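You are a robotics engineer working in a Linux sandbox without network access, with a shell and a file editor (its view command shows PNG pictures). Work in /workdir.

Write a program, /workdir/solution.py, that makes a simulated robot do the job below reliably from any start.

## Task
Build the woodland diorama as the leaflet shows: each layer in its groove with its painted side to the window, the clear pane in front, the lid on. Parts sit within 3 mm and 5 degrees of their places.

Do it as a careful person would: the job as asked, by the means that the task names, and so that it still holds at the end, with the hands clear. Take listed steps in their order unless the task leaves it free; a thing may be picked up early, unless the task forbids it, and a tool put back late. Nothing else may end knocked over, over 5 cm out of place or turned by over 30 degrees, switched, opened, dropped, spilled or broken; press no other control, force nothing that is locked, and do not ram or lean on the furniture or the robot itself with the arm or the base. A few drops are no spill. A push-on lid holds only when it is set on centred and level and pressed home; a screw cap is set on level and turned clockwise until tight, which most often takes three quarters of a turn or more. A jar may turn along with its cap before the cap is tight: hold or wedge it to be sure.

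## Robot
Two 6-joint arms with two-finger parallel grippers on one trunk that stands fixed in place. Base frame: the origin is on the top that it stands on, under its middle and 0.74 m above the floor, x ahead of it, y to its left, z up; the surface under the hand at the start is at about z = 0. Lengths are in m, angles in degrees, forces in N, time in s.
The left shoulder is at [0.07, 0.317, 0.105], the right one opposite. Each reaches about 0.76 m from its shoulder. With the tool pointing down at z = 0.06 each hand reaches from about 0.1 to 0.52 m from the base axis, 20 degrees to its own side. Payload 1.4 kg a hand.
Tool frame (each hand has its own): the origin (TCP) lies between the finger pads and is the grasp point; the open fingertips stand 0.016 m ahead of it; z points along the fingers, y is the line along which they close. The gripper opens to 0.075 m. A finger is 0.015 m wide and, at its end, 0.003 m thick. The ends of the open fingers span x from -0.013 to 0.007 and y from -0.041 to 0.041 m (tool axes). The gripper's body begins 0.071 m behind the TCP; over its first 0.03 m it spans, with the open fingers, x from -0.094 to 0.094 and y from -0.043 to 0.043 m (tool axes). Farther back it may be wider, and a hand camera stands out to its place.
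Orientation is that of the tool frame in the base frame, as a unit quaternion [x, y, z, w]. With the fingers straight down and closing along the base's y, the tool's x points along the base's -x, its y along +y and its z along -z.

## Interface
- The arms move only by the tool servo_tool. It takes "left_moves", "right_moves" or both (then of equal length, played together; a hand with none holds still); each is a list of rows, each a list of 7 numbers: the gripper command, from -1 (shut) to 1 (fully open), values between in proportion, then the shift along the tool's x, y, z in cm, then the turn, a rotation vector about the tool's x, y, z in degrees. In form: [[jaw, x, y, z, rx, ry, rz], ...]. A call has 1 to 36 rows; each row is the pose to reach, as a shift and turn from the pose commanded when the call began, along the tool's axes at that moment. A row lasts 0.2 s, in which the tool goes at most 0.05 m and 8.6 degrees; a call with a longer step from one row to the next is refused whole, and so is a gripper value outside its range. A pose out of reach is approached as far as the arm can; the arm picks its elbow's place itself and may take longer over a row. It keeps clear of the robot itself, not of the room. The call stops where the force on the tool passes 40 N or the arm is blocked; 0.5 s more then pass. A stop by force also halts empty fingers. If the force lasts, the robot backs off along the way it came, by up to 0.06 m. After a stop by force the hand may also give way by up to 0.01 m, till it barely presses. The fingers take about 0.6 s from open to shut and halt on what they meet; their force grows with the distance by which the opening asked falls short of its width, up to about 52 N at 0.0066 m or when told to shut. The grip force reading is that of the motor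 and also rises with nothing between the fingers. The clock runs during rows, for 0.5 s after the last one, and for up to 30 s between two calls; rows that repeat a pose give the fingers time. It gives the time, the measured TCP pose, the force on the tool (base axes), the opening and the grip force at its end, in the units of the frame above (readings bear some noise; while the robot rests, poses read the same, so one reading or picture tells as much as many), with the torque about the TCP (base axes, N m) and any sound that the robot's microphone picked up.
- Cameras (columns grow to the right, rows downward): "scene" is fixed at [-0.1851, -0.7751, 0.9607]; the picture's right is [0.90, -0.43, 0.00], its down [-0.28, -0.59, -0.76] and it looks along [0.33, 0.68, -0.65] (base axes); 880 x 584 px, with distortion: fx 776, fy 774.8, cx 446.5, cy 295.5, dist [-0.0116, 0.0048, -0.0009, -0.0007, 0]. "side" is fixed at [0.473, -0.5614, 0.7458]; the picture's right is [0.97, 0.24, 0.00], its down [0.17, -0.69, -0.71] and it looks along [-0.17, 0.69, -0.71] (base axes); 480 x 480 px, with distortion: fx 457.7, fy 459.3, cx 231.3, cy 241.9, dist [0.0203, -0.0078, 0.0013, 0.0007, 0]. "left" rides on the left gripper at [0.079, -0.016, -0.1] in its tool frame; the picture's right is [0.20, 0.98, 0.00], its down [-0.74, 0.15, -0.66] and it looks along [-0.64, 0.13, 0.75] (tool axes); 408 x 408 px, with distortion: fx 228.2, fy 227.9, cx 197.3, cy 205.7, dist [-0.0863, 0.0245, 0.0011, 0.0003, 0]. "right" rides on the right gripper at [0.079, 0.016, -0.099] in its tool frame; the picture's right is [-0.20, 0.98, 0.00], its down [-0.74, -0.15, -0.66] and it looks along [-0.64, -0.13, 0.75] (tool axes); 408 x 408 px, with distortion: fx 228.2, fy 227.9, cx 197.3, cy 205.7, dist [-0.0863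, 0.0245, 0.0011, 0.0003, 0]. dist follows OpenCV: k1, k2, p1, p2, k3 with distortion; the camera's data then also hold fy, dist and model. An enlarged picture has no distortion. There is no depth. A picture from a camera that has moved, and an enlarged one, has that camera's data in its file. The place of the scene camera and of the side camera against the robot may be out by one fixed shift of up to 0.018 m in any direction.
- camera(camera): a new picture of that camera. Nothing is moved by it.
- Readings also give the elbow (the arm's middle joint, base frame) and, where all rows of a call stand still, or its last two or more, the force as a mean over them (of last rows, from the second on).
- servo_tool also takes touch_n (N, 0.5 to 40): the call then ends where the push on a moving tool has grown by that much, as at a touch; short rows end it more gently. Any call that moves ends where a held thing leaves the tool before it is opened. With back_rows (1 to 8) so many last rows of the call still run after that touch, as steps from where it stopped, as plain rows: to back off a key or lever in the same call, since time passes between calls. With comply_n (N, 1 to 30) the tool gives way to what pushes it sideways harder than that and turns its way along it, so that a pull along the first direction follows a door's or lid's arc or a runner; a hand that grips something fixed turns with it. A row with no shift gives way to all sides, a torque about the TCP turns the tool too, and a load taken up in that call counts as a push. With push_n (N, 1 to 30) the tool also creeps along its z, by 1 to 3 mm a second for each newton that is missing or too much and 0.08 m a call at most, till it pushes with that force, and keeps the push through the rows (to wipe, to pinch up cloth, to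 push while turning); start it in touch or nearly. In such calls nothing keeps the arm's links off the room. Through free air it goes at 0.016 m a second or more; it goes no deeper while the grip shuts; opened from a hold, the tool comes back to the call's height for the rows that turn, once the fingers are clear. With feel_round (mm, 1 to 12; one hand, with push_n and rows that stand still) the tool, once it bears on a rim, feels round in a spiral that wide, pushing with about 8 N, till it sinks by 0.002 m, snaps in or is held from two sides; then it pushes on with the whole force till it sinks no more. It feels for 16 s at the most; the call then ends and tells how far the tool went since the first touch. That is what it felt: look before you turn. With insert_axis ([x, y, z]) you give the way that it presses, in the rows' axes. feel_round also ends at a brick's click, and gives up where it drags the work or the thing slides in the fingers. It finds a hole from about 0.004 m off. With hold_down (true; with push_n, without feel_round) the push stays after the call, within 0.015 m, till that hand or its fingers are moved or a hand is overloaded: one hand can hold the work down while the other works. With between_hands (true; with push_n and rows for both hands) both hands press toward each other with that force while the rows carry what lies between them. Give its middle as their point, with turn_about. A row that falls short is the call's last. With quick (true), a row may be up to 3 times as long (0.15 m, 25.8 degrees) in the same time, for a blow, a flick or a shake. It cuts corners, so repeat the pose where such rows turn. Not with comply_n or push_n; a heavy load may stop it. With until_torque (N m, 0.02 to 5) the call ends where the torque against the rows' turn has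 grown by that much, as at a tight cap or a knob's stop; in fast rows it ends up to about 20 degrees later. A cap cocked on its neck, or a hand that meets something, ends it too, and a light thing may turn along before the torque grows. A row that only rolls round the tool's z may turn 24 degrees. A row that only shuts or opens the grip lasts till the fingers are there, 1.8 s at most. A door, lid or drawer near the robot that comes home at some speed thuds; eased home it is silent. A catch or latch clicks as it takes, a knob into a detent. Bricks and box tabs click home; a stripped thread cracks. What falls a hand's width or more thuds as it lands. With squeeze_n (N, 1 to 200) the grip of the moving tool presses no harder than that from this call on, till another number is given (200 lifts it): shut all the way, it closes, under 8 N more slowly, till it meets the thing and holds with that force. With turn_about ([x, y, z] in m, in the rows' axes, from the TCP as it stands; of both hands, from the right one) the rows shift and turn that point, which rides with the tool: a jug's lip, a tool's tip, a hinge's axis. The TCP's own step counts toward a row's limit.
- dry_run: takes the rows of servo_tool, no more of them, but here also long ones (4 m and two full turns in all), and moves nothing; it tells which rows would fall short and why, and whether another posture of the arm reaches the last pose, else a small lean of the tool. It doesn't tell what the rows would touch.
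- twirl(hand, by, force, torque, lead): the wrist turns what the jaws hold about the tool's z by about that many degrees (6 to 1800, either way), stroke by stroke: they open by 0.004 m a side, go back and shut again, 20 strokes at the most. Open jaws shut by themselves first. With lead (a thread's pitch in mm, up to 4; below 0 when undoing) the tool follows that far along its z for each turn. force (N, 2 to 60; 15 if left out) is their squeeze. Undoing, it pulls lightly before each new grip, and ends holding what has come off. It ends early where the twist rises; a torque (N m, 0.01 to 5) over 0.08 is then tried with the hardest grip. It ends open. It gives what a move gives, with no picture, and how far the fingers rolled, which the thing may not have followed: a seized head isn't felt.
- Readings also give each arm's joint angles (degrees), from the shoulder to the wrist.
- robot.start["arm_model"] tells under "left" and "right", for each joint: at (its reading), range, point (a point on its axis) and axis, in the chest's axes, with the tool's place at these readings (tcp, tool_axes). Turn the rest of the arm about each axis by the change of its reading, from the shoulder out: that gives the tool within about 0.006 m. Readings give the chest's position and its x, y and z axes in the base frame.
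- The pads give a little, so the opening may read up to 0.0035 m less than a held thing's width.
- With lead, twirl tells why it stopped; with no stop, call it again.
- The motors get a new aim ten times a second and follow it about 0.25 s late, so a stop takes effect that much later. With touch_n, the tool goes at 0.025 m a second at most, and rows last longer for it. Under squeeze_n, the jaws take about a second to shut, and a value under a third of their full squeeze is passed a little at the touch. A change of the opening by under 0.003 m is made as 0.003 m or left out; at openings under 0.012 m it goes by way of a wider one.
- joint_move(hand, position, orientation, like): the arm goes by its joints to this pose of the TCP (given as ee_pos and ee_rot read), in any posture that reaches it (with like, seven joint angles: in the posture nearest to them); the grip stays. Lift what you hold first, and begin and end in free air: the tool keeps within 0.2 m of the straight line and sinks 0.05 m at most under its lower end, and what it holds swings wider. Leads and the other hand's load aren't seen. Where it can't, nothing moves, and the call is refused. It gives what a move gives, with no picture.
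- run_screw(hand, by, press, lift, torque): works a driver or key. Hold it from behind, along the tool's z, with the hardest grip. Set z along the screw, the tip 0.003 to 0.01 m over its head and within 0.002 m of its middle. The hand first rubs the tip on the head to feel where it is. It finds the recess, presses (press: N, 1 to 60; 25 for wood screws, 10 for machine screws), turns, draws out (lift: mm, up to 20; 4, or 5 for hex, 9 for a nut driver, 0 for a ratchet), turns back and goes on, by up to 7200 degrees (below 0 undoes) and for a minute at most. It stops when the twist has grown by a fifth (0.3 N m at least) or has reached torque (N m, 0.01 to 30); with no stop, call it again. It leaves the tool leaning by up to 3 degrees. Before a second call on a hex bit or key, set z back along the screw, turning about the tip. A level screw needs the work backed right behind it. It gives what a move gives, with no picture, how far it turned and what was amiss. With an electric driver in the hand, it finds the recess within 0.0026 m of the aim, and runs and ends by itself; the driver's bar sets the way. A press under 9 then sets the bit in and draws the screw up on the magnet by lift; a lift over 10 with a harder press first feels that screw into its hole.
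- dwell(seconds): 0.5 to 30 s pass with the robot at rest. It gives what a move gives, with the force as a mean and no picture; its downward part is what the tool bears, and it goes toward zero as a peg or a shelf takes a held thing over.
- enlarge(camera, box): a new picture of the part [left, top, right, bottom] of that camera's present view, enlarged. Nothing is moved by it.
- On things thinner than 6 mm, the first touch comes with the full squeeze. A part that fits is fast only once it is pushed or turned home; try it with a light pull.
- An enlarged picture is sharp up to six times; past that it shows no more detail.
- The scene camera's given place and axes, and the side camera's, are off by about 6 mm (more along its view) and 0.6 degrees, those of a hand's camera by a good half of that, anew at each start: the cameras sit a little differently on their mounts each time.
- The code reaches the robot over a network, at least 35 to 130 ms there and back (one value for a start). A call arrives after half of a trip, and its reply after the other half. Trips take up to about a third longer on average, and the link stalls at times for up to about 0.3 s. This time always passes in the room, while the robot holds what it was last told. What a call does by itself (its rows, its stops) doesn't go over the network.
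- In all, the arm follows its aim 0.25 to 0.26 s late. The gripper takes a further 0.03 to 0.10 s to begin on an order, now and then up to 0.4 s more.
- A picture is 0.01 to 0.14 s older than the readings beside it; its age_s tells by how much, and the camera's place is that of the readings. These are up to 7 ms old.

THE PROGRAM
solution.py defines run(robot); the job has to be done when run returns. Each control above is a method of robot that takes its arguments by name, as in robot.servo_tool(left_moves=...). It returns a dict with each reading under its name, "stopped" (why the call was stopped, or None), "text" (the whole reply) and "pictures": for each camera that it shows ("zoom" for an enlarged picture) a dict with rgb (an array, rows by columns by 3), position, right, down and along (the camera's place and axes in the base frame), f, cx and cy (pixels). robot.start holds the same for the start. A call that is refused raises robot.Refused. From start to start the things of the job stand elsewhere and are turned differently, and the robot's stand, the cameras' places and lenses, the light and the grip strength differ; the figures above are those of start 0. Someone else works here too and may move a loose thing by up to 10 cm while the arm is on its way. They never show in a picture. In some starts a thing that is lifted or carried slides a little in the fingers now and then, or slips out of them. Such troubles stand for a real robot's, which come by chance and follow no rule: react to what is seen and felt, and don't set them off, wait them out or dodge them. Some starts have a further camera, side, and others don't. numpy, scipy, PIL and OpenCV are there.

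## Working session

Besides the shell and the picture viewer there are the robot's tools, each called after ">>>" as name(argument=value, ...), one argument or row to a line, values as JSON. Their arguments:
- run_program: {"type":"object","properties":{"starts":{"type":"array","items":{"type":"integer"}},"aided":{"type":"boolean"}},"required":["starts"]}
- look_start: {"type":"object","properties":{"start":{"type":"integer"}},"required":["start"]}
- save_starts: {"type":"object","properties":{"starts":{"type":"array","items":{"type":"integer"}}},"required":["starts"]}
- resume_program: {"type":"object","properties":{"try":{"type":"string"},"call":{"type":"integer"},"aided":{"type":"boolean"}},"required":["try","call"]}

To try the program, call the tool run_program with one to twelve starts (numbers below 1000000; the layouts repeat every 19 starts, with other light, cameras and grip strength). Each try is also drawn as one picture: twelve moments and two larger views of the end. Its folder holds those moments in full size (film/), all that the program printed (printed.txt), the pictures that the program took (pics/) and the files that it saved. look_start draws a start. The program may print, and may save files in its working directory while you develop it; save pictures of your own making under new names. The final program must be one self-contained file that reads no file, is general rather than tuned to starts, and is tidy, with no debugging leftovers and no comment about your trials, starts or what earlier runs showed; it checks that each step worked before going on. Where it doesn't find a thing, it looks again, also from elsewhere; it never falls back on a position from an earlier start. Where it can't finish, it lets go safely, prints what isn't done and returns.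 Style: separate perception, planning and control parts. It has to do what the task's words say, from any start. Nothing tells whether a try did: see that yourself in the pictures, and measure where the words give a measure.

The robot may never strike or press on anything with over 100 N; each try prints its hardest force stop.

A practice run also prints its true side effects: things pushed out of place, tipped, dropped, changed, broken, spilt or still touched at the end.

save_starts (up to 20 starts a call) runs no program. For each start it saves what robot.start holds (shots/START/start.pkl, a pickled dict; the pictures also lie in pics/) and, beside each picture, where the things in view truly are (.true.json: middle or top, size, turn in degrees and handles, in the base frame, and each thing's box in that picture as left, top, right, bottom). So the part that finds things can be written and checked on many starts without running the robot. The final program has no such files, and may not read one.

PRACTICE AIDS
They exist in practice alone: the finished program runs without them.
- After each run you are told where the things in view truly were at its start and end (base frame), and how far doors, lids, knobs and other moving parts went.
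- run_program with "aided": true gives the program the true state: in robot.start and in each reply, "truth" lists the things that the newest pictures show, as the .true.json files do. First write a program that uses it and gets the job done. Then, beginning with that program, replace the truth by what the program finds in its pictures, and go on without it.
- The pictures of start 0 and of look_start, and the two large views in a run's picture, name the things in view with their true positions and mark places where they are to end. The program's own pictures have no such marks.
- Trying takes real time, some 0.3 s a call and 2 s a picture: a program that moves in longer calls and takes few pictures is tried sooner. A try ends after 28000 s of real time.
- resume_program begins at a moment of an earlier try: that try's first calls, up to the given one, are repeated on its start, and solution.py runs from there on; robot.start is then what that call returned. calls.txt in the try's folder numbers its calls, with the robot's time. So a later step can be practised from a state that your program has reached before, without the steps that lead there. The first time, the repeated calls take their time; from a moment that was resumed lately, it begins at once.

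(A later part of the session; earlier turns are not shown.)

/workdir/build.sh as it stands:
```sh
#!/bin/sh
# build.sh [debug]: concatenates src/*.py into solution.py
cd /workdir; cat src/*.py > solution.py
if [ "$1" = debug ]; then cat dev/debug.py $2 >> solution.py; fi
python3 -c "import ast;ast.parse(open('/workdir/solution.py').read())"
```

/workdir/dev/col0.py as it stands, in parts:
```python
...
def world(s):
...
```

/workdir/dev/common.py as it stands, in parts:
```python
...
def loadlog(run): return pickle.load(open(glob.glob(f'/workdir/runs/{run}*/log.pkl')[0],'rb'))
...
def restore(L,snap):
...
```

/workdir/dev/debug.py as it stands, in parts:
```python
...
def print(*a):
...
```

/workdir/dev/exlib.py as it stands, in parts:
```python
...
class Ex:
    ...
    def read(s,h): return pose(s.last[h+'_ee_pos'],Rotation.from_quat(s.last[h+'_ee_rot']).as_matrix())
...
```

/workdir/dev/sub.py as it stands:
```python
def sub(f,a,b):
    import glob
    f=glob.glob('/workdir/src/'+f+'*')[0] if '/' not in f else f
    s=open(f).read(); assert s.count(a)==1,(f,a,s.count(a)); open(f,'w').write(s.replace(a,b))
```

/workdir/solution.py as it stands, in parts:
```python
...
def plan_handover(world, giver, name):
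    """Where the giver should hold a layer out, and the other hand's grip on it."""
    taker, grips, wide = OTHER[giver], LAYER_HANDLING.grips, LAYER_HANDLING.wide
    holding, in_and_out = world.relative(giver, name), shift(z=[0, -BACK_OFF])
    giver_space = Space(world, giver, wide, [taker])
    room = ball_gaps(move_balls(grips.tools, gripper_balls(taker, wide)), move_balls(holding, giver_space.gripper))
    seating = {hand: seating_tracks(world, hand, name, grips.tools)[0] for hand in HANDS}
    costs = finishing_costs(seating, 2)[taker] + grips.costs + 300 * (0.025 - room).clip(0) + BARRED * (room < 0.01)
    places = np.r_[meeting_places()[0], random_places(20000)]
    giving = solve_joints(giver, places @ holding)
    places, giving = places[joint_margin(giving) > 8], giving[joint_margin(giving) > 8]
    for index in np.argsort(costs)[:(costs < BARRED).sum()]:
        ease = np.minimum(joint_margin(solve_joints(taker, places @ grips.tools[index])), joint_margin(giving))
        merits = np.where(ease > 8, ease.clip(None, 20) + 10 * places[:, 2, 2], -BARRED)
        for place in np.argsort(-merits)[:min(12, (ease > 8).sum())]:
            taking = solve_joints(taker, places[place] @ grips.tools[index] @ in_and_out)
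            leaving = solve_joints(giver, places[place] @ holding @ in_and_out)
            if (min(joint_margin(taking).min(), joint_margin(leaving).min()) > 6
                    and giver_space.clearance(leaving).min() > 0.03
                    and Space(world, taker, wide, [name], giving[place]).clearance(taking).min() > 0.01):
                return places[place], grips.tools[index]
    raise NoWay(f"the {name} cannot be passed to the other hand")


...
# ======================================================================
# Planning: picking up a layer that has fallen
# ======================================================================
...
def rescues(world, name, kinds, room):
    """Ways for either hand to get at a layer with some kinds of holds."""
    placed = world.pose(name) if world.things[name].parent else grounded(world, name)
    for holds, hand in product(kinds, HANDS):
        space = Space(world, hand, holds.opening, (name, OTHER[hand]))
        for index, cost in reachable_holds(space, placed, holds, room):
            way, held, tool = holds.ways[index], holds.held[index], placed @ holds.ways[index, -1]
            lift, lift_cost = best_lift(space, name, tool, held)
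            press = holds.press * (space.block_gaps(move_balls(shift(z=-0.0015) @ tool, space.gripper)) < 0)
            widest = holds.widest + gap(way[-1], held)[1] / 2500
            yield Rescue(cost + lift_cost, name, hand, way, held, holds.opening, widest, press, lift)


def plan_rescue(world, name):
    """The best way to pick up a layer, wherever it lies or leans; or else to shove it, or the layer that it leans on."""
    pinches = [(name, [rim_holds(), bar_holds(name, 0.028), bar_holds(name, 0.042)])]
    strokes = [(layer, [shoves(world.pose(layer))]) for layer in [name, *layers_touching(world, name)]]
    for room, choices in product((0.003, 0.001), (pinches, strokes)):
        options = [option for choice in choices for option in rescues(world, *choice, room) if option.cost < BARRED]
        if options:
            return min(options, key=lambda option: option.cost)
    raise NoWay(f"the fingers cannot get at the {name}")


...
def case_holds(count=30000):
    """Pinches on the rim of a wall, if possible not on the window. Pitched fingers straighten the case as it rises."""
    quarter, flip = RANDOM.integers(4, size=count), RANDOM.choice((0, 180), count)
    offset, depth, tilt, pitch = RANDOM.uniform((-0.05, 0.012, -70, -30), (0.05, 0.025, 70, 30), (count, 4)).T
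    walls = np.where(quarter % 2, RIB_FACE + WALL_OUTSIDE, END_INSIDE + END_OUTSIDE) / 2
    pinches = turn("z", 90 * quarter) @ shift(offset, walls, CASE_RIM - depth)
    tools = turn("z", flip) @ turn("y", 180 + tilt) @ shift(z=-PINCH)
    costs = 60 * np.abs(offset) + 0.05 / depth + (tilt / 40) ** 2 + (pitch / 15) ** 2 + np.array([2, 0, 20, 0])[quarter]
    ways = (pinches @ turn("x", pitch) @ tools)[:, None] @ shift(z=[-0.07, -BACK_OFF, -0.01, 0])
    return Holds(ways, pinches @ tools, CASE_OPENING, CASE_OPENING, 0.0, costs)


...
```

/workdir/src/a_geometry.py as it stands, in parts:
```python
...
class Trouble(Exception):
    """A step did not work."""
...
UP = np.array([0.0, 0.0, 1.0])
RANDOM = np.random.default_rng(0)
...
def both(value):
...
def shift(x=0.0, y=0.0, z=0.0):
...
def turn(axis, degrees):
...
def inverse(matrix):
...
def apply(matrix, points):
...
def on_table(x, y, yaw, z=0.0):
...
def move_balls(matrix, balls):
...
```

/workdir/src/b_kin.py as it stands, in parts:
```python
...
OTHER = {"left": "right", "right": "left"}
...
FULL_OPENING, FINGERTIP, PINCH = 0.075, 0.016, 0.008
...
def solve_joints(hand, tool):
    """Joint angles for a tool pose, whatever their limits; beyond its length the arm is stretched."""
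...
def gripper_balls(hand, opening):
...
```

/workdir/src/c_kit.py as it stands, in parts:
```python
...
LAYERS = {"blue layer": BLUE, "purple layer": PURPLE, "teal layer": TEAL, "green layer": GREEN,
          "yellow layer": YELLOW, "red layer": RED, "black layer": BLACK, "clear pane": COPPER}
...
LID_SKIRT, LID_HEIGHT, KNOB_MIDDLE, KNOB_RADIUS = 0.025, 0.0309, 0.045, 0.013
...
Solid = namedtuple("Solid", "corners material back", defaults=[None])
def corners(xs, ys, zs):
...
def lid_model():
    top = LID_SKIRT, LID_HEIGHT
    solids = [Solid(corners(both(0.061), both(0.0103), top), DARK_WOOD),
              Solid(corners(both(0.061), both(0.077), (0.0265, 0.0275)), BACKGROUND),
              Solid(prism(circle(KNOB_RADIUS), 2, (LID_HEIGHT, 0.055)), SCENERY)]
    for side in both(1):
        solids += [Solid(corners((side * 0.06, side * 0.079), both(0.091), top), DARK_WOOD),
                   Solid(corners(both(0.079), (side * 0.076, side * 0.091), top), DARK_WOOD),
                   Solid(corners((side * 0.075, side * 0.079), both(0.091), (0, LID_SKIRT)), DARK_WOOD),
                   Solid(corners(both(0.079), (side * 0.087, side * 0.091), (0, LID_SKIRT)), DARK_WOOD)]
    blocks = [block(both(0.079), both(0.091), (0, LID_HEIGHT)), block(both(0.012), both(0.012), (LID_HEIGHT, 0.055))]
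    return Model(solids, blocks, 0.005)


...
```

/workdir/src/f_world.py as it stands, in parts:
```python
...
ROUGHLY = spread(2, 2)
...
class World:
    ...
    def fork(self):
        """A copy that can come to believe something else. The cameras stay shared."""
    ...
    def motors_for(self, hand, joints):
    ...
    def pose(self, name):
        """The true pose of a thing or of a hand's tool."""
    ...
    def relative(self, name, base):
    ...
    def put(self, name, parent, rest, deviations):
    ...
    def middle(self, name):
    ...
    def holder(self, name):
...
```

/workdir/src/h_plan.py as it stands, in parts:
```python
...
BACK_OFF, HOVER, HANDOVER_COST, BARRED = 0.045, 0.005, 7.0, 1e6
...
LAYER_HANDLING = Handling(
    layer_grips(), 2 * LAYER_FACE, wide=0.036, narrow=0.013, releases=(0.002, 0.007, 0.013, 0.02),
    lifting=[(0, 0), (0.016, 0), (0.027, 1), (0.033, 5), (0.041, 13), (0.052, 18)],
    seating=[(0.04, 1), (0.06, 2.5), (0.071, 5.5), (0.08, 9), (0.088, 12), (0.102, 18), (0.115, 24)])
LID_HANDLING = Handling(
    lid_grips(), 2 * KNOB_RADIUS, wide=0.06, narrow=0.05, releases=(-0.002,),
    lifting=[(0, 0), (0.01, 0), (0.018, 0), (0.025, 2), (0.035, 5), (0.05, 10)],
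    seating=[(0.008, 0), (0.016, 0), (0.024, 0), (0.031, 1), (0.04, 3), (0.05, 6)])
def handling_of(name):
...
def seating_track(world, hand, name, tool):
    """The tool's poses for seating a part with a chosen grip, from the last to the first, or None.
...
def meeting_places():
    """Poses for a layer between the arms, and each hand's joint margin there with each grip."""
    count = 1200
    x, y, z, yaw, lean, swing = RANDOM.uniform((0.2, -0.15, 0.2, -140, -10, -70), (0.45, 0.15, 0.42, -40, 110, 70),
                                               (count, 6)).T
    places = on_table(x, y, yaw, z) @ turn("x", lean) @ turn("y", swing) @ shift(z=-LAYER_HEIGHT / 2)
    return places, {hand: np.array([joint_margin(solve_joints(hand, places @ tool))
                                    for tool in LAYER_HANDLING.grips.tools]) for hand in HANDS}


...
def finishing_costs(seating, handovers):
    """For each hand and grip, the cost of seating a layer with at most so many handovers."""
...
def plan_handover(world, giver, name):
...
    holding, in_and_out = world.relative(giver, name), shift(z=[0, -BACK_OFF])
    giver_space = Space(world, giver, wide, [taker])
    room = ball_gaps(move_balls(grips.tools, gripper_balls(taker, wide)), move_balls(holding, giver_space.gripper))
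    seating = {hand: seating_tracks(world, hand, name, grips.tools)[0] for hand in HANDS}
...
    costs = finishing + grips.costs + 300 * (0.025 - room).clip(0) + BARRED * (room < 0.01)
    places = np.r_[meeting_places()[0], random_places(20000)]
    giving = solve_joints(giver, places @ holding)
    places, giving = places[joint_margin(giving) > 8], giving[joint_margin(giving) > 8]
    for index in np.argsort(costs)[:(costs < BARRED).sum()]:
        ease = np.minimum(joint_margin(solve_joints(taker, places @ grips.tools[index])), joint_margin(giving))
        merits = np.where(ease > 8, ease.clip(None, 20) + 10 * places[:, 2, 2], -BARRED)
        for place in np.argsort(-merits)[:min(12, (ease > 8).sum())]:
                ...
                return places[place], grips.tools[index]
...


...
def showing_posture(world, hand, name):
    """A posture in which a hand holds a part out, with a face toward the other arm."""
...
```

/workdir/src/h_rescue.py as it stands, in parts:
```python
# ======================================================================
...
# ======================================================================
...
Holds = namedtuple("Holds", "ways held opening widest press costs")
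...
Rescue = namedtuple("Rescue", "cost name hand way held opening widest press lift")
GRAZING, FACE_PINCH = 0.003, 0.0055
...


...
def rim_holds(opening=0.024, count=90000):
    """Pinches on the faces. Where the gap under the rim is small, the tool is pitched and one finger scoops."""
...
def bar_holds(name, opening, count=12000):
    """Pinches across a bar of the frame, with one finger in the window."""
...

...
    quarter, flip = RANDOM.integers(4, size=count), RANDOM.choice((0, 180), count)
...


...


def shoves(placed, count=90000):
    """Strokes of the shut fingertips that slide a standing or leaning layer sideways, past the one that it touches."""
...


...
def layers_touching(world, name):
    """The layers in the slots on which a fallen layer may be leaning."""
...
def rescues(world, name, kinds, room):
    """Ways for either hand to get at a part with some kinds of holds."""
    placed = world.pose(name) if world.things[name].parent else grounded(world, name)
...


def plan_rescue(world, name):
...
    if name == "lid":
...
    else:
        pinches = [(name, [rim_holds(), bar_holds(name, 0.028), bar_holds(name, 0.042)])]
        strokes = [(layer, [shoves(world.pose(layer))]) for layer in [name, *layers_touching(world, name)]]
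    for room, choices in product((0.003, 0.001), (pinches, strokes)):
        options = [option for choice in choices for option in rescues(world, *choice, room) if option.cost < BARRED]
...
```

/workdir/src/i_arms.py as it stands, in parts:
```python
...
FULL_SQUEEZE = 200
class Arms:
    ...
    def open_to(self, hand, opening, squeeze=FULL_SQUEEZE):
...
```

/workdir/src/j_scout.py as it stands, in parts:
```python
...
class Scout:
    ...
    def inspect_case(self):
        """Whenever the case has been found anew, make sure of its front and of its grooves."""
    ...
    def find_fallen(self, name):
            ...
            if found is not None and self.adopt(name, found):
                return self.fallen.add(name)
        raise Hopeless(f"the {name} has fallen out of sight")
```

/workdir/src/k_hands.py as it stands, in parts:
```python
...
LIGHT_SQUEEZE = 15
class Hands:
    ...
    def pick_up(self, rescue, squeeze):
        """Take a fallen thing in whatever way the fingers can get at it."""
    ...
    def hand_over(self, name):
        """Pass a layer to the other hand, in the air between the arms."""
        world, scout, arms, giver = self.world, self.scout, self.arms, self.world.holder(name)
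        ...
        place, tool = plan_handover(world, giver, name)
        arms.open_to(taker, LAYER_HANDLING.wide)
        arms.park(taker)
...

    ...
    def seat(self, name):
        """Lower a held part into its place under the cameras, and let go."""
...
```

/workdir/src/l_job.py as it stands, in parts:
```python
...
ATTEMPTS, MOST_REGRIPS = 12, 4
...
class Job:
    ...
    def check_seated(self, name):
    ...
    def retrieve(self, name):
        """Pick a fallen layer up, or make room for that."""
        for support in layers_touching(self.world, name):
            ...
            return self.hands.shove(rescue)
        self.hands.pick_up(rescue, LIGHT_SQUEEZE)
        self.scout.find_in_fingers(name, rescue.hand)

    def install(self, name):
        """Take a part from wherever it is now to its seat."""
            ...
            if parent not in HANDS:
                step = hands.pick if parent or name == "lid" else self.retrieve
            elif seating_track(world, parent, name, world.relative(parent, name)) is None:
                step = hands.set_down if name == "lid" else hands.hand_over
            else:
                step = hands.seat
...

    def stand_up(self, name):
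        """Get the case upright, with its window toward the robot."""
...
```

```bash
cd /workdir; cat > /tmp/e.py <<'E'
exec(open('/workdir/dev/sub.py').read())
sub('h_r','# Planning: picking up a layer that has fallen','# Planning: picking up a part that has fallen')
sub('h_r','''def shoves(placed, count=90000):''','''def skirt_holds(opening=0.036, count=6000):
    """Pinches on the lid's skirt, from its open side."""
    quarter, flip = RANDOM.integers(4, size=count), RANDOM.choice((0, 180), count)
    offset, depth, tilt = RANDOM.uniform((-0.04, 0.012, -60), (0.04, 0.018, 60), (count, 3)).T
    tools = shift(offset, 0, depth) @ turn("z", flip) @ turn("y", tilt) @ shift(z=-FINGERTIP)
    x, _, z, radius = np.moveaxis(move_balls(tools, gripper_balls("left", opening)), -1, 0)
    free = (z + radius + 0.003 < np.where(np.abs(x) + radius < SKIRT_MIDDLES.min() - 0.006, LID_SKIRT, 0)).all(1)
    tools = (turn("z", 90 * quarter) @ shift(y=SKIRT_MIDDLES[1 - quarter % 2]) @ tools)[free]
    costs = 2 + 60 * np.abs(offset) + 0.05 / depth + (tilt / 40) ** 2
    return Holds(tools[:, None] @ STRAIGHT_IN, tools, opening, 2 * FACE_PINCH, 0.0, costs[free])


def knob_holds():
    tools, costs = LID_HANDLING.grips
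    return Holds(tools[:, None] @ STRAIGHT_IN, tools, LID_HANDLING.narrow, LID_HANDLING.narrow, 0.0, costs)


def shoves(placed, count=90000):''')
sub('h_r','''GRAZING, FACE_PINCH = 0.003, 0.0055
''','''GRAZING, FACE_PINCH = 0.003, 0.0055
STRAIGHT_IN = shift(z=[-0.07, -BACK_OFF, -0.01, 0])
''')
sub('h_u','''@ shift(z=[-0.07, -BACK_OFF, -0.01, 0])''','@ STRAIGHT_IN')
sub('h_r','''    """The best way to pick up a layer, wherever it lies or leans; or else to shove it, or the layer that it leans on."""
    pinches = [(name, [rim_holds(), bar_holds(name, 0.028), bar_holds(name, 0.042)])]
    strokes = [(layer, [shoves(world.pose(layer))]) for layer in [name, *layers_touching(world, name)]]
''','''    """The best way to pick up a part, wherever it lies or leans; or else to shove a layer, or the one that it leans on."""
    if name == "lid":
        pinches, strokes = [(name, [knob_holds(), skirt_holds()])], []
    else:
        pinches = [(name, [rim_holds(), bar_holds(name, 0.028), bar_holds(name, 0.042)])]
        strokes = [(layer, [shoves(world.pose(layer))]) for layer in [name, *layers_touching(world, name)]]
''')
sub('h_r','get at a layer with some kinds','get at a part with some kinds')
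sub('h_p','''    """Where the giver should hold a layer out, and the other hand's grip on it."""
    taker, grips, wide = OTHER[giver], LAYER_HANDLING.grips, LAYER_HANDLING.wide
''','''    """Where the giver should hold a part out, and the other hand's grip on it."""
    taker, grips, wide = OTHER[giver], handling_of(name).grips, handling_of(name).wide
''')
sub('h_p','''    costs = finishing_costs(seating, 2)[taker] + grips.costs + 300''','''    finishing = finishing_costs(seating, 2)[taker] if name in LAYERS else seating[taker].clip(None, 2 * HANDOVER_COST)
    costs = finishing + grips.costs + 300''')
sub('h_p','"""Poses for a layer between the arms','"""Poses for a part between the arms')
sub('k_','"""Pass a layer to the other hand','"""Pass a part to the other hand')
sub('k_','arms.open_to(taker, LAYER_HANDLING.wide)','arms.open_to(taker, handling_of(name).wide)')
sub('l_','''        """Pick a fallen layer up, or make room for that."""''','''        """Pick a fallen part up, or make room for that."""''')
sub('l_','self.hands.pick_up(rescue, LIGHT_SQUEEZE)','self.hands.pick_up(rescue, LIGHT_SQUEEZE if name in LAYERS else FULL_SQUEEZE)')
sub('l_','''                step = hands.pick if parent or name == "lid" else self.retrieve
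''','''                step = hands.pick if parent or name == "lid" and world.pose(name)[2, 2] > 0.8 else self.retrieve
''')
sub('l_','''                step = hands.set_down if name == "lid" else hands.hand_over
''','''                by_knob = name == "lid" and world.relative(parent, name)[2, 3] > LID_HEIGHT
                step = hands.set_down if by_knob else hands.hand_over
''')
sub('c_','''        solids += [Solid(corners((side * 0.06, side * 0.079), both(0.091), top), DARK_WOOD),
                   Solid(corners(both(0.079), (side * 0.076, side * 0.091), top), DARK_WOOD),
                   Solid(corners((side * 0.075, side * 0.079), both(0.091), (0, LID_SKIRT)), DARK_WOOD),
                   Solid(corners(both(0.079), (side * 0.087, side * 0.091), (0, LID_SKIRT)), DARK_WOOD)]
''','''        skirt_x, skirt_y = side * (SKIRT_MIDDLES[:, None] + both(0.002))
        solids += [Solid(corners((side * 0.06, side * 0.079), both(0.091), top), DARK_WOOD),
                   Solid(corners(both(0.079), (side * 0.076, side * 0.091), top), DARK_WOOD),
                   Solid(corners(skirt_x, both(0.091), (0, LID_SKIRT)), DARK_WOOD),
                   Solid(corners(both(0.079), skirt_y, (0, LID_SKIRT)), DARK_WOOD)]
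''')
E
python /tmp/e.py; grep -n "LID_SKIRT" src/c_kit.py | head -1; grep -n "BACK_OFF.*=" src/*.py | head -2; grep -n "HANDOVER_COST.*=" src/*.py; cat dev/x5.py; grep -n "class InFingers" -A26 src/e_fallen.py
```

```text
22:LID_SKIRT, LID_HEIGHT, KNOB_MIDDLE, KNOB_RADIUS = 0.025, 0.0309, 0.045, 0.013
src/h_plan.py:165:BACK_OFF, HOVER, HANDOVER_COST, BARRED = 0.045, 0.005, 7.0, 1e6
src/h_rescue.py:33:    ways = np.concatenate([before[:, None] @ shift(z=[-BACK_OFF, -0.008, -0.002]), tools[:, None]], 1, dtype=np.float32)
src/h_plan.py:165:BACK_OFF, HOVER, HANDOVER_COST, BARRED = 0.045, 0.005, 7.0, 1e6
# goes on from the end of an earlier try (name in /workdir/dev/resume.txt)
class _Some(dict):
    def __iter__(s):
        import sys
        return iter(s.some) if sys._getframe(1).f_code.co_name=='build' else dict.__iter__(s)
SEATS=_Some(SEATS); ATTEMPTS=4
def _run(robot):
    r,*names=open('/workdir/dev/resume.txt').read().strip().split(',')
    j=_revive(robot,r); SEATS.some=names; j.scout.survey=lambda:None; inst=j.install
    def first(n,once=[1]):
        if once: once.pop(); raise Trouble('resumed')
        return inst(n)
    j.install=first
    try: j.build()
    except Hopeless as h: print('Gave up',h)
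    j.finish()
162:class InFingers:
163-    """Where a part may be that was last known to be pinched at some point."""
164-
165-    def __init__(self, last, pinch):
166-        self.last, self.site = last, pinch
167-
168-    def throws(self, _, size=5000):
169-        for width in np.geomspace(0.003, 0.015, 6):
170-            yield pose(self.site) @ jolts(width, size, 40) @ pose(-self.site) @ self.last
171-
172-    def misfit(self, poses, _):
173-        return gap(self.last, poses)[1] / 15000
174-
175-
176-def jolts(width, count, turn_per_metre=25):
177-    """Random small moves."""
178-    twists = RANDOM.normal(size=(count, 6)) * width * RANDOM.uniform(0.2, 1, (count, 1))
179-    return pose(twists[:, :3], Rotation.from_rotvec(turn_per_metre * twists[:, 3:]).as_matrix())
180-
181-
182-def best_distinct(model, poses, scores, count):
183-    """The best poses that differ from each other."""
184-    poses, kept = poses[np.argsort(-scores)[:5000]], []
185-    places = apply(poses, model.bounds[[0, 3, 5, 6]])
186-    while len(kept) < count and len(poses):
187-        kept.append(poses[0])
188-        apart = np.abs(places - places[0]).max((1, 2)) > 0.01Traceback (most recent call last):
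  File "/tmp/e.py", line 44, in <module>
    sub('h_p','"""Poses for a layer between the arms','"""Poses for a part between the arms')
    ~~~^^^^^^^^^^^^^^^^^^^^^^^^^^^^^^^^^^^^^^^^^^^^^^^^^^^^^^^^^^^^^^^^^^^^^^^^^^^^^^^^^^^^^^
  File "<string>", line 4, in sub
AssertionError: ('/workdir/src/h_plan.py', '"""Poses for a layer between the arms', 2)
```

```bash
cd /workdir; (head -1 /tmp/e.py; echo "sub('h_p','\"\"\"Poses for a layer between the arms, any','\"\"\"Poses for a part between the arms, any')"; sed -n '45,$p' /tmp/e.py; echo "sub('c_','0.025, 0.0309, 0.045, 0.013\n','0.025, 0.0309, 0.045, 0.013\nSKIRT_MIDDLES = np.array([0.077, 0.089])\n')") > /tmp/e2.py; python /tmp/e2.py
cat > dev/t_lidflip.py <<'E'
from common import *
import time
L=loadlog('041_start248'); w0=restore(L,L['end']); P=w0.pose('lid')
for k in range(int(sys.argv[1])):
    w=w0.fork()
    if k:
        m=w.middle('lid'); w.put('lid',None,on_table(np.random.uniform(.2,.42),np.random.uniform(-.35,-.08),np.random.uniform(0,360))@shift(-m[0],-m[1])@P,ROUGHLY)
    t=time.time()
    try:
        r=plan_rescue(w,'lid'); print(np.round(w.middle('lid'),2),r.hand,round(r.cost,1),np.round(apply(r.held,FINGERTIP*UP),3),np.round(r.lift,2),end=' ')
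        w.motors[r.hand]=w.motors_for(r.hand,solve_joints(r.hand,pose(r.lift)@w.pose('lid')@r.held)); w.put('lid',r.hand,inverse(r.held),ROUGHLY); w.opening[r.hand]=.003
        showing_posture(w,r.hand,'lid')
        place,tool=plan_handover(w,r.hand,'lid'); print('up',np.round(place[:3,2],1),'seat',seating_track(w,OTHER[r.hand],'lid',tool) is not None,'%.0fs'%(time.time()-t))
    except NoWay as e: print('NOWAY',e)
E
cd dev; export OMP_NUM_THREADS=1 OPENBLAS_NUM_THREADS=1; timeout 550 python t_lidflip.py 10
```

```text
[ 0.33 -0.18  0.04] left 5.0 [-0.077 -0.002  0.018] [0.   0.   0.09] up [ 0.1 -0.8  0.5] seat True 1s
[ 0.31 -0.22  0.04] right 4.9 [0.001 0.089 0.018] [0.   0.   0.13] up [0.3 1.  0.1] seat True 1s
[ 0.25 -0.22  0.04] right 4.9 [0.077 0.002 0.018] [0.   0.   0.13] up [0.1 1.  0. ] seat True 1s
[ 0.34 -0.18  0.04] right 4.8 [ 0.    -0.089  0.018] [0.   0.   0.13] up [0.1 0.8 0.6] seat True 1s
[ 0.29 -0.25  0.04] left 5.1 [-0.002  0.089  0.017] [0.   0.   0.06] up [ 0.1 -0.8  0.5] seat True 1s
[ 0.41 -0.17  0.04] left 4.9 [-0.077 -0.     0.018] [0.   0.   0.09] up [ 0.3 -0.9  0.4] seat True 1s
[ 0.39 -0.23  0.04] right 5.0 [ 0.077 -0.001  0.018] [0.   0.   0.09] up [ 0.2  1.  -0.1] seat True 1s
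[ 0.28 -0.33  0.04] right 4.9 [-0.    -0.089  0.018] [0.   0.   0.13] up [0.1 0.8 0.6] seat True 1s
[ 0.26 -0.31  0.04] right 4.9 [-0.077  0.001  0.018] [0.   0.   0.09] up [-0.1  1.   0. ] seat True 1s
[ 0.32 -0.33  0.04] right 4.9 [ 0.077 -0.001  0.018] [0.   0.   0.13] up [-0.3  0.9 -0.2] seat True 1s
```

```bash
cd /workdir; echo "041_start248@392,lid" > dev/resume.txt; ./build.sh debug dev/x5.py; python -c "import ast;ast.parse(open('solution.py').read())"
```

```text
(no output)
```

>>> resume_program(
  try="041_start248",
  call=392,
)

```text
start 248: the program ran to its end; ended at 1022 s after 95 calls; force stops 0; side effects: none; picture: runs/042_start248/film.png
truly, at the start (base frame, m): diorama case middle [0.3, 0.125, 0.062], turned -66.0 degrees; blue sky layer middle [0.333, 0.415, 0.058], turned -97.0 degrees; purple mountain layer middle [0.199, 0.431, 0.058], turned -97.0 degrees; teal hill layer middle [0.269, -0.213, 0.058], turned -96.0 degrees; green fir layer middle [0.423, 0.404, 0.058], turned -97.0 degrees; yellow fence layer middle [0.289, 0.42, 0.058], turned -97.0 degrees; red toadstool layer middle [0.378, 0.409, 0.058], turned -97.0 degrees; black bough layer middle [0.244, 0.426, 0.058], turned -97.0 degrees; clear pane middle [0.228, -0.209, 0.058], turned -96.0 degrees; skylight lid middle [0.391, -0.226, 0.036], turned -96.0 degrees; lid board middle [0.349, -0.222, 0.014], turned -96.0 degrees; layer rack middle [0.311, 0.418, 0.014], turned -97.0 degrees; floral paper pad middle [0.63, -0.325, 0.006], turned -88.0 degrees; door lever middle [-0.111, 0.772, 0.281], turned to -0.0 degrees (shut 0.0, open 40.0); diorama leaflet middle [0.622, 0.05, 0.133], turned -89.0 degrees
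truly, at the end (base frame, m): diorama case middle [0.3, 0.125, 0.062], turned -66.0 degrees; blue sky layer middle [0.364, 0.153, 0.072], turned -66.0 degrees; purple mountain layer middle [0.346, 0.146, 0.072], turned -66.0 degrees; teal hill layer middle [0.328, 0.137, 0.072], turned -66.0 degrees; green fir layer middle [0.309, 0.13, 0.072], turned -66.0 degrees; yellow fence layer middle [0.291, 0.121, 0.072], turned -66.0 degrees; red toadstool layer middle [0.273, 0.113, 0.072], turned -66.0 degrees; black bough layer middle [0.254, 0.105, 0.072], turned -66.0 degrees; clear pane middle [0.236, 0.098, 0.072], turned -66.0 degrees; skylight lid middle [0.421, -0.023, 0.091], turned -73.0 degrees; layer rack middle [0.311, 0.418, 0.014], turned -97.0 degrees; lid board middle [0.349, -0.222, 0.014], turned -96.0 degrees; floral paper pad middle [0.63, -0.325, 0.006], turned -88.0 degrees; ledger paper pad middle [0.63, 0.56, 0.006], turned -93.0 degrees
truly, parts that move: door lever turns from 0 (shut) to 40 (open) degrees: -0 at the start, -0 to -0 on the way, -0 at the end
done=8 real=1058 cpu=154 calls=95 resumed. | stopped in row 15 (left hand): held thing left tool; command | right arm has no free path. | right arm has no free path. | Gave up
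```

```bash
cd /workdir; grep -v "fit#" runs/042_start248/debug.txt | cut -c1-150 | sed -n '12,75p'
```

```text
      call11 right rows16 lag [ 0.1 -0.3  0.3  0.4  0.1  0.5] strain 2.8 F [1.3, 0.2, 0.9] w 0.0 
      call13 left rows27 lag [-0.  -0.1  0.4  0.1 -0.4  0.6] strain 2.1 F [-2.4, 1.5, -2.1] w 0.0 
  FIND#0 lid OnGround 4 score 0.39 middle [ 327.8 -181.4   36.3] y [1.0, -0.1, 0.0] z [-0.04, -0.43, -0.9]
      call17 right rows10 lag [ 0.   0.5 -0.6  0.7  0.6 -0.3] strain 2.3 F [-2.1, 0.1, -1.9] w 0.0 
      call19 left rows11 lag [ 0.1  0.   0.2 -0.6  0.5 -0.3] strain 2.0 F [-0.8, 0.8, 0.3] w 0.0 
  FIND#1 lid OnGround 8 score 0.33 middle [ 327.9 -180.5   36.3] y [1.0, -0.1, -0.01] z [-0.05, -0.42, -0.9]
  RESCUE lid 4.9 left open0.036 tip[-77  -1  18] pitch0 p0 lift[0 0 9]
pick_up [] t=780.8 real=757 call=24
      call25 right rows7 lag [-0.1 -0.1  0.1 -0.4  0.8 -0.6] strain 2.2 F [1.0, 0.4, 1.0] w 0.0 
      call26 left rows2 lag [ 0.2 -0.   0.1 -0.5  0.5 -0.3] strain 2.6 F [-0.1, 1.7, -0.3] w 0.036 
      call27 left rows28 lag [ 0.2  0.2  0.1  0.1 -0.7 -0.6] strain 0.9 F [-3.2, 2.2, -0.8] w 0.036 
      call30 left rows6 lag [ 0.1  0.5 -0.3 -0.1  0.2 -0.3] strain 3.1 F [0.7, -0.1, 0.1] w 0.036 
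      call33 left rows3 lag [ 0.   0.2  0.1  0.2  0.1 -0. ] strain 2.7 F [-2.1, 2.6, -0.9] w 0.036 
      call34 left rows3 lag [ 0.1  0.2 -0.   0.4 -0.1  0.1] strain 2.0 F [-1.9, 1.8, -1.2] w 0.036 
      call35 left rows3 lag [ 0.1 -0.1  0.3  0.2  0.   0.1] strain 2.3 F [-2.3, 1.9, -0.2] w 0.036 
      call36 left rows3 lag [ 0.1 -0.  -0.   0.3 -0.1  0.3] strain 1.2 F [1.9, -1.8, -0.4] w 0.036 
  settled 1.8 in 4
      call37 left rows13 lag [ 0.   0.4  0.  -0.4  0.2 -0.3] strain 3.8 F [0.2, 0.5, 0.7] w 0.036 
      call38 left rows3 lag [ 0.   0.5 -0.6  0.   0.2 -0.2] strain 2.7 F [-1.8, 1.3, 0.9] w 0.036 
      call39 left rows3 lag [ 0.1  0.4 -0.3  0.2  0.2 -0.2] strain 2.1 F [-2.5, 2.2, -0.2] w 0.036 
  settled 1.5 in 2
      call40 left rows2 lag [ 0.2  0.6 -0.5  0.3  0.1 -0.3] strain 2.9 F [-1.9, 1.7, -0.4] w 0.0036 
      call41 left rows23 lag [ 0.2  1.8 -8.8  7.8 -0.9  0.1] strain 25.5 F [-0.1, 1.8, -0.2] w 0.0 stopped in row 15 (left hand): the held thing left 
      TEXT stopped in row 15 (left hand): the held thing left the tool; the commanded pose is now the measured one
Setback: stopped in row 15 (left hand): the held thing left the tool; the commanded pose is now the measured one.
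take_stock ['lid'] t=822.6 real=777 call=41
find_fallen ['lid'] t=822.6 real=777 call=41
      call42 right rows20 lag [ 0.  -0.4  0.4 -0.8 -0.5 -0.3] strain 2.4 F [-0.9, -0.6, -1.9] w 0.0 
      call43 right rows2 lag [ 0.  -0.4  0.4 -0.9 -0.5 -0.3] strain 2.4 F [-0.9, 0.4, -1.3] w 0.0 
      call44 left rows18 lag [-0.  -0.6  0.5  0.2  0.5  0.4] strain 3.6 F [0.5, 0.3, 1.2] w 0.0 
      call45 left rows2 lag [-0.  -0.6  0.5  0.2  0.5  0.4] strain 3.6 F [0.9, -0.2, 1.0] w 0.0 
search_site ['lid'] t=833.5 real=783 call=45
      call46 right rows15 lag [ 0.  -0.   0.   0.3 -0.4  0.6] strain 1.4 F [-0.5, -0.2, -0.4] w 0.0 
      call48 left rows28 lag [-0.4 -0.3  0.3 -0.7  0.6  0.1] strain 2.5 F [0.3, -1.5, 1.6] w 0.0 
  FIND#2 lid OnGround 4 score 0.39 middle [ 323.1 -193.3   34.1] y [-0.93, 0.36, 0.0] z [0.0, 0.01, -1.0]
      call52 right rows13 lag [ 0.  -0.1  0.2 -0.   0.5 -0.1] strain 1.5 F [0.2, 0.8, 1.6] w 0.0 
      call54 left rows34 lag [-0.2  0.3 -0.2 -0.5 -0.4 -0.7] strain 3.4 F [-0.1, 2.2, 0.3] w 0.0 
  FIND#3 lid OnGround 8 score 0.33 middle [ 323.  -192.9   34.4] y [0.94, -0.35, 0.01] z [0.01, 0.0, -1.0]
  RESCUE lid 4.8 right open0.036 tip[ 1 89 18] pitch0 p0 lift[0 0 9]
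pick_up [] t=863.3 real=835 call=59
      call60 left rows20 lag [ 0.1  0.  -0.1 -0.3 -0.7  0.7] strain 2.3 F [0.3, -0.4, 2.2] w 0.0 
      call61 right rows2 lag [ 0.  -0.2  0.1 -0.1  0.4 -0.1] strain 1.6 F [0.8, -0.4, 0.6] w 0.036 
      call62 right rows34 lag [ 0.2 -0.1  0.  -0.3 -0.5 -0.2] strain 1.5 F [0.8, 1.1, 0.1] w 0.036 
      call65 right rows6 lag [-0.2  0.1  0.3 -0.5  0.1  0.3] strain 2.0 F [0.1, -0.6, 0.8] w 0.036 
  settled 0.9 in 0
      call68 right rows14 lag [-0.1  0.3  0.  -0.4  0.1  0.1] strain 1.8 F [0.9, -0.2, 0.9] w 0.036 
  settled 0.3 in 0
      call69 right rows2 lag [-0.1 -0.   0.1 -0.5  0.2  0.2] strain 1.7 F [-0.9, -1.4, -0.2] w 0.0036 
      call70 right rows23 lag [ 0.  -0.1 -0.1  0.1 -0.6  0.3] strain 1.5 F [-0.5, -1.8, -3.3] w 0.0036 
      call71 right rows2 lag [ 0.  -0.1 -0.   0.  -0.6  0.3] strain 1.5 F [-0.5, -1.3, -3.0] w 0.0036 
find_in_fingers ['lid', 'right'] t=905.7 real=857 call=71
      call72 left rows19 lag [ 0.   0.2 -0.3  0.6  0.6 -0.4] strain 2.2 F [-1.8, -0.4, -1.3] w 0.0 
      call73 right rows27 lag [-0.  -0.2  0.2 -2.6  0.3 -0.4] strain 11.2 F [-0.2, -0.5, -1.0] w 0.0036 
      call74 left rows20 lag [ 0.1  0.1 -0.3 -0.2 -0.5  0.4] strain 3.1 F [0.0, 0.0, 1.5] w 0.0 
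      call79 left rows15 lag [ 0.1 -0.   0.  -0.7 -0.6  0.7] strain 3.4 F [-1.6, -0.3, -1.4] w 0.0 
  FIND#4 lid InFingers 5 score 0.15 middle [ 409.  -126.4  347. ] y [-0.61, 0.74, 0.28] z [0.73, 0.38, 0.57] [-1.7 -4.3  0.8 -0.8  2.  -1.1]
seat ['lid'] t=925.2 real=890 call=83
      call84 left rows36 lag [-0.8  0.2 -0.1  1.   1.3 -1.2] strain 2.8 F [-0.3, -0.7, 0.2] w 0.0 
      call85 left rows1 lag [-0.5  0.1 -0.   0.8  0.9 -0.8] strain 2.8 F [1.0, 0.5, 0.7] w 0.0 
Setback: the right arm has no free path.
take_stock ['lid'] t=938.8 real=939 call=85
locate ['case'] t=938.8 real=939 call=85
seat ['lid'] t=938.8 real=965 call=88
Setback: the right arm has no free path.
```

```bash
cd /workdir; cat > /tmp/e.py <<'E'
exec(open('/workdir/dev/sub.py').read())
s=open('/workdir/src/l_job.py').read()
a=s.index('    def install(self, name):'); b=s.index('    def stand_up(')
s=s[:a]+'''    def next_step(self, name):
        """What brings a part nearer to its seat."""
        world, hands, hand = self.world, self.hands, self.world.holder(name)
        if not hand:
            standing = world.things[name].parent or name == "lid" and world.pose(name)[2, 2] > 0.8
            return hands.pick if standing else self.retrieve
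        by_skirt = name == "lid" and world.relative(hand, name)[2, 3] < LID_SKIRT
        if not by_skirt and seating_track(world, hand, name, world.relative(hand, name)) is not None:
            return hands.seat
        return hands.hand_over if by_skirt or name in LAYERS else hands.set_down

    def install(self, name):
        """Take a part from wherever it is now to its seat."""
        for _ in range(2 * MOST_REGRIPS + 2):
            self.scout.inspect_case()
            if self.world.things[name].parent == "case":
                return self.check_seated(name)
            self.next_step(name)(name)
        raise Trouble(f"no grip has taken the {name} to its place")

'''+s[b:]
open('/workdir/src/l_job.py','w').write(s)
E
python /tmp/e.py; ./build.sh debug dev/x5.py
```

```text
(no output)
```

>>> resume_program(
  try="041_start248",
  call=392,
)

```text
start 248: the program ran to its end; ended at 911 s after 86 calls; force stops 0; side effects: none; picture: runs/043_start248/film.png
truly, at the start (base frame, m): diorama case middle [0.3, 0.125, 0.062], turned -66.0 degrees; blue sky layer middle [0.333, 0.415, 0.058], turned -97.0 degrees; purple mountain layer middle [0.199, 0.431, 0.058], turned -97.0 degrees; teal hill layer middle [0.269, -0.213, 0.058], turned -96.0 degrees; green fir layer middle [0.423, 0.404, 0.058], turned -97.0 degrees; yellow fence layer middle [0.289, 0.42, 0.058], turned -97.0 degrees; red toadstool layer middle [0.378, 0.409, 0.058], turned -97.0 degrees; black bough layer middle [0.244, 0.426, 0.058], turned -97.0 degrees; clear pane middle [0.228, -0.209, 0.058], turned -96.0 degrees; skylight lid middle [0.391, -0.226, 0.036], turned -96.0 degrees; lid board middle [0.349, -0.222, 0.014], turned -96.0 degrees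; layer rack middle [0.311, 0.418, 0.014], turned -97.0 degrees; floral paper pad middle [0.63, -0.325, 0.006], turned -88.0 degrees; door lever middle [-0.111, 0.772, 0.281], turned to -0.0 degrees (shut 0.0, open 40.0); diorama leaflet middle [0.622, 0.05, 0.133], turned -89.0 degrees
truly, at the end (base frame, m): diorama case middle [0.3, 0.125, 0.062], turned -66.0 degrees; blue sky layer middle [0.364, 0.153, 0.072], turned -66.0 degrees; purple mountain layer middle [0.346, 0.146, 0.072], turned -66.0 degrees; teal hill layer middle [0.328, 0.137, 0.072], turned -66.0 degrees; green fir layer middle [0.309, 0.13, 0.072], turned -66.0 degrees; yellow fence layer middle [0.291, 0.121, 0.072], turned -66.0 degrees; red toadstool layer middle [0.273, 0.113, 0.072], turned -66.0 degrees; black bough layer middle [0.254, 0.105, 0.072], turned -66.0 degrees; clear pane middle [0.236, 0.098, 0.072], turned -66.0 degrees; skylight lid middle [0.3, 0.125, 0.125], turned 114.0 degrees; layer rack middle [0.311, 0.418, 0.014], turned -97.0 degrees; lid board middle [0.349, -0.222, 0.014], turned -96.0 degrees; floral paper pad middle [0.63, -0.325, 0.006], turned -88.0 degrees; ledger paper pad middle [0.63, 0.56, 0.006], turned -93.0 degrees
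truly, parts that move: door lever turns from 0 (shut) to 40 (open) degrees: -0 at the start, -0 to -0 on the way, -0 at the end
done=9 real=189 cpu=46 calls=86 resumed.
```

```bash
cd /workdir; grep -n "heading" src/e_edges.py src/e_fallen.py; ./build.sh; cat > dev/lint.py <<'E'
import ast,re,collections
s=open('/workdir/solution.py').read(); t=ast.parse(s); words=collections.Counter(re.findall(r'\w+',s))
top=set()
for n in ast.walk(t):
    if isinstance(n,(ast.FunctionDef,ast.ClassDef)) and words[n.name]<2: print('unused def',n.name)
    if isinstance(n,ast.Name) and isinstance(n.ctx,ast.Store) and words[n.id]<2: print('unused name',n.id)
    if isinstance(n,ast.alias) and words[n.asname or n.name]<2: print('unused import',n.name)
top={n.name for n in t.body if isinstance(n,(ast.FunctionDef,ast.ClassDef))}
for f in ast.walk(t):
    if isinstance(f,ast.FunctionDef):
        st={n.id for n in ast.walk(f) if isinstance(n,ast.Name) and isinstance(n.ctx,ast.Store)}|{a.arg for a in f.args.args}
        ld={n.id for n in ast.walk(f) if isinstance(n,ast.Name) and isinstance(n.ctx,ast.Load)}
        if st-ld-{'_','self'}: print('unused local',f.name,st-ld-{'_','self'})
        if st&top: print('shadow',f.name,st&top)
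L=s.split('\n'); print(len(L),'lines; >130:',[i+1 for i,l in enumerate(L) if len(l)>130],'>120:',sum(len(l)>120 for l in L))
E
python dev/lint.py
```

```text
src/e_edges.py:194:def template(members, heading, elevation):
src/e_edges.py:201:    axes, steps = (turn("z", heading) @ turn("y", -elevation))[:3, :3], np.linspace(-radius, radius, 26)
src/e_edges.py:248:    seen_from = lru_cache(maxsize=None)(lambda heading, elevation: template(sight.members, heading, elevation))
src/e_edges.py:249:    for heading, elevation in np.unique(angles, axis=0):
src/e_edges.py:250:        group = (angles == (heading, elevation)).all(1)
src/e_edges.py:252:            points, materials, weights = seen_from((heading - yaw) % 360, elevation)
unused def run
shadow template {'heading'}
shadow likely_places {'heading'}
2763 lines; >130: [] >120: 34
```

```bash
cd /workdir; sed -i 's/heading/bearing/g' src/e_edges.py; cat > /tmp/e.py <<'E'
exec(open('/workdir/dev/sub.py').read())
sub('j_','''                return self.fallen.add(name)
''','''                self.fallen.add(name)
                return
''')
E
python /tmp/e.py; ./build.sh; python dev/lint.py; rm -rf old/src_043; cp -r src old/src_043; ./build.sh debug; df -h . | tail -1
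```

```text
unused def run
2764 lines; >130: [] >120: 34
/dev/vda        252G   18G   65G  21% /
```

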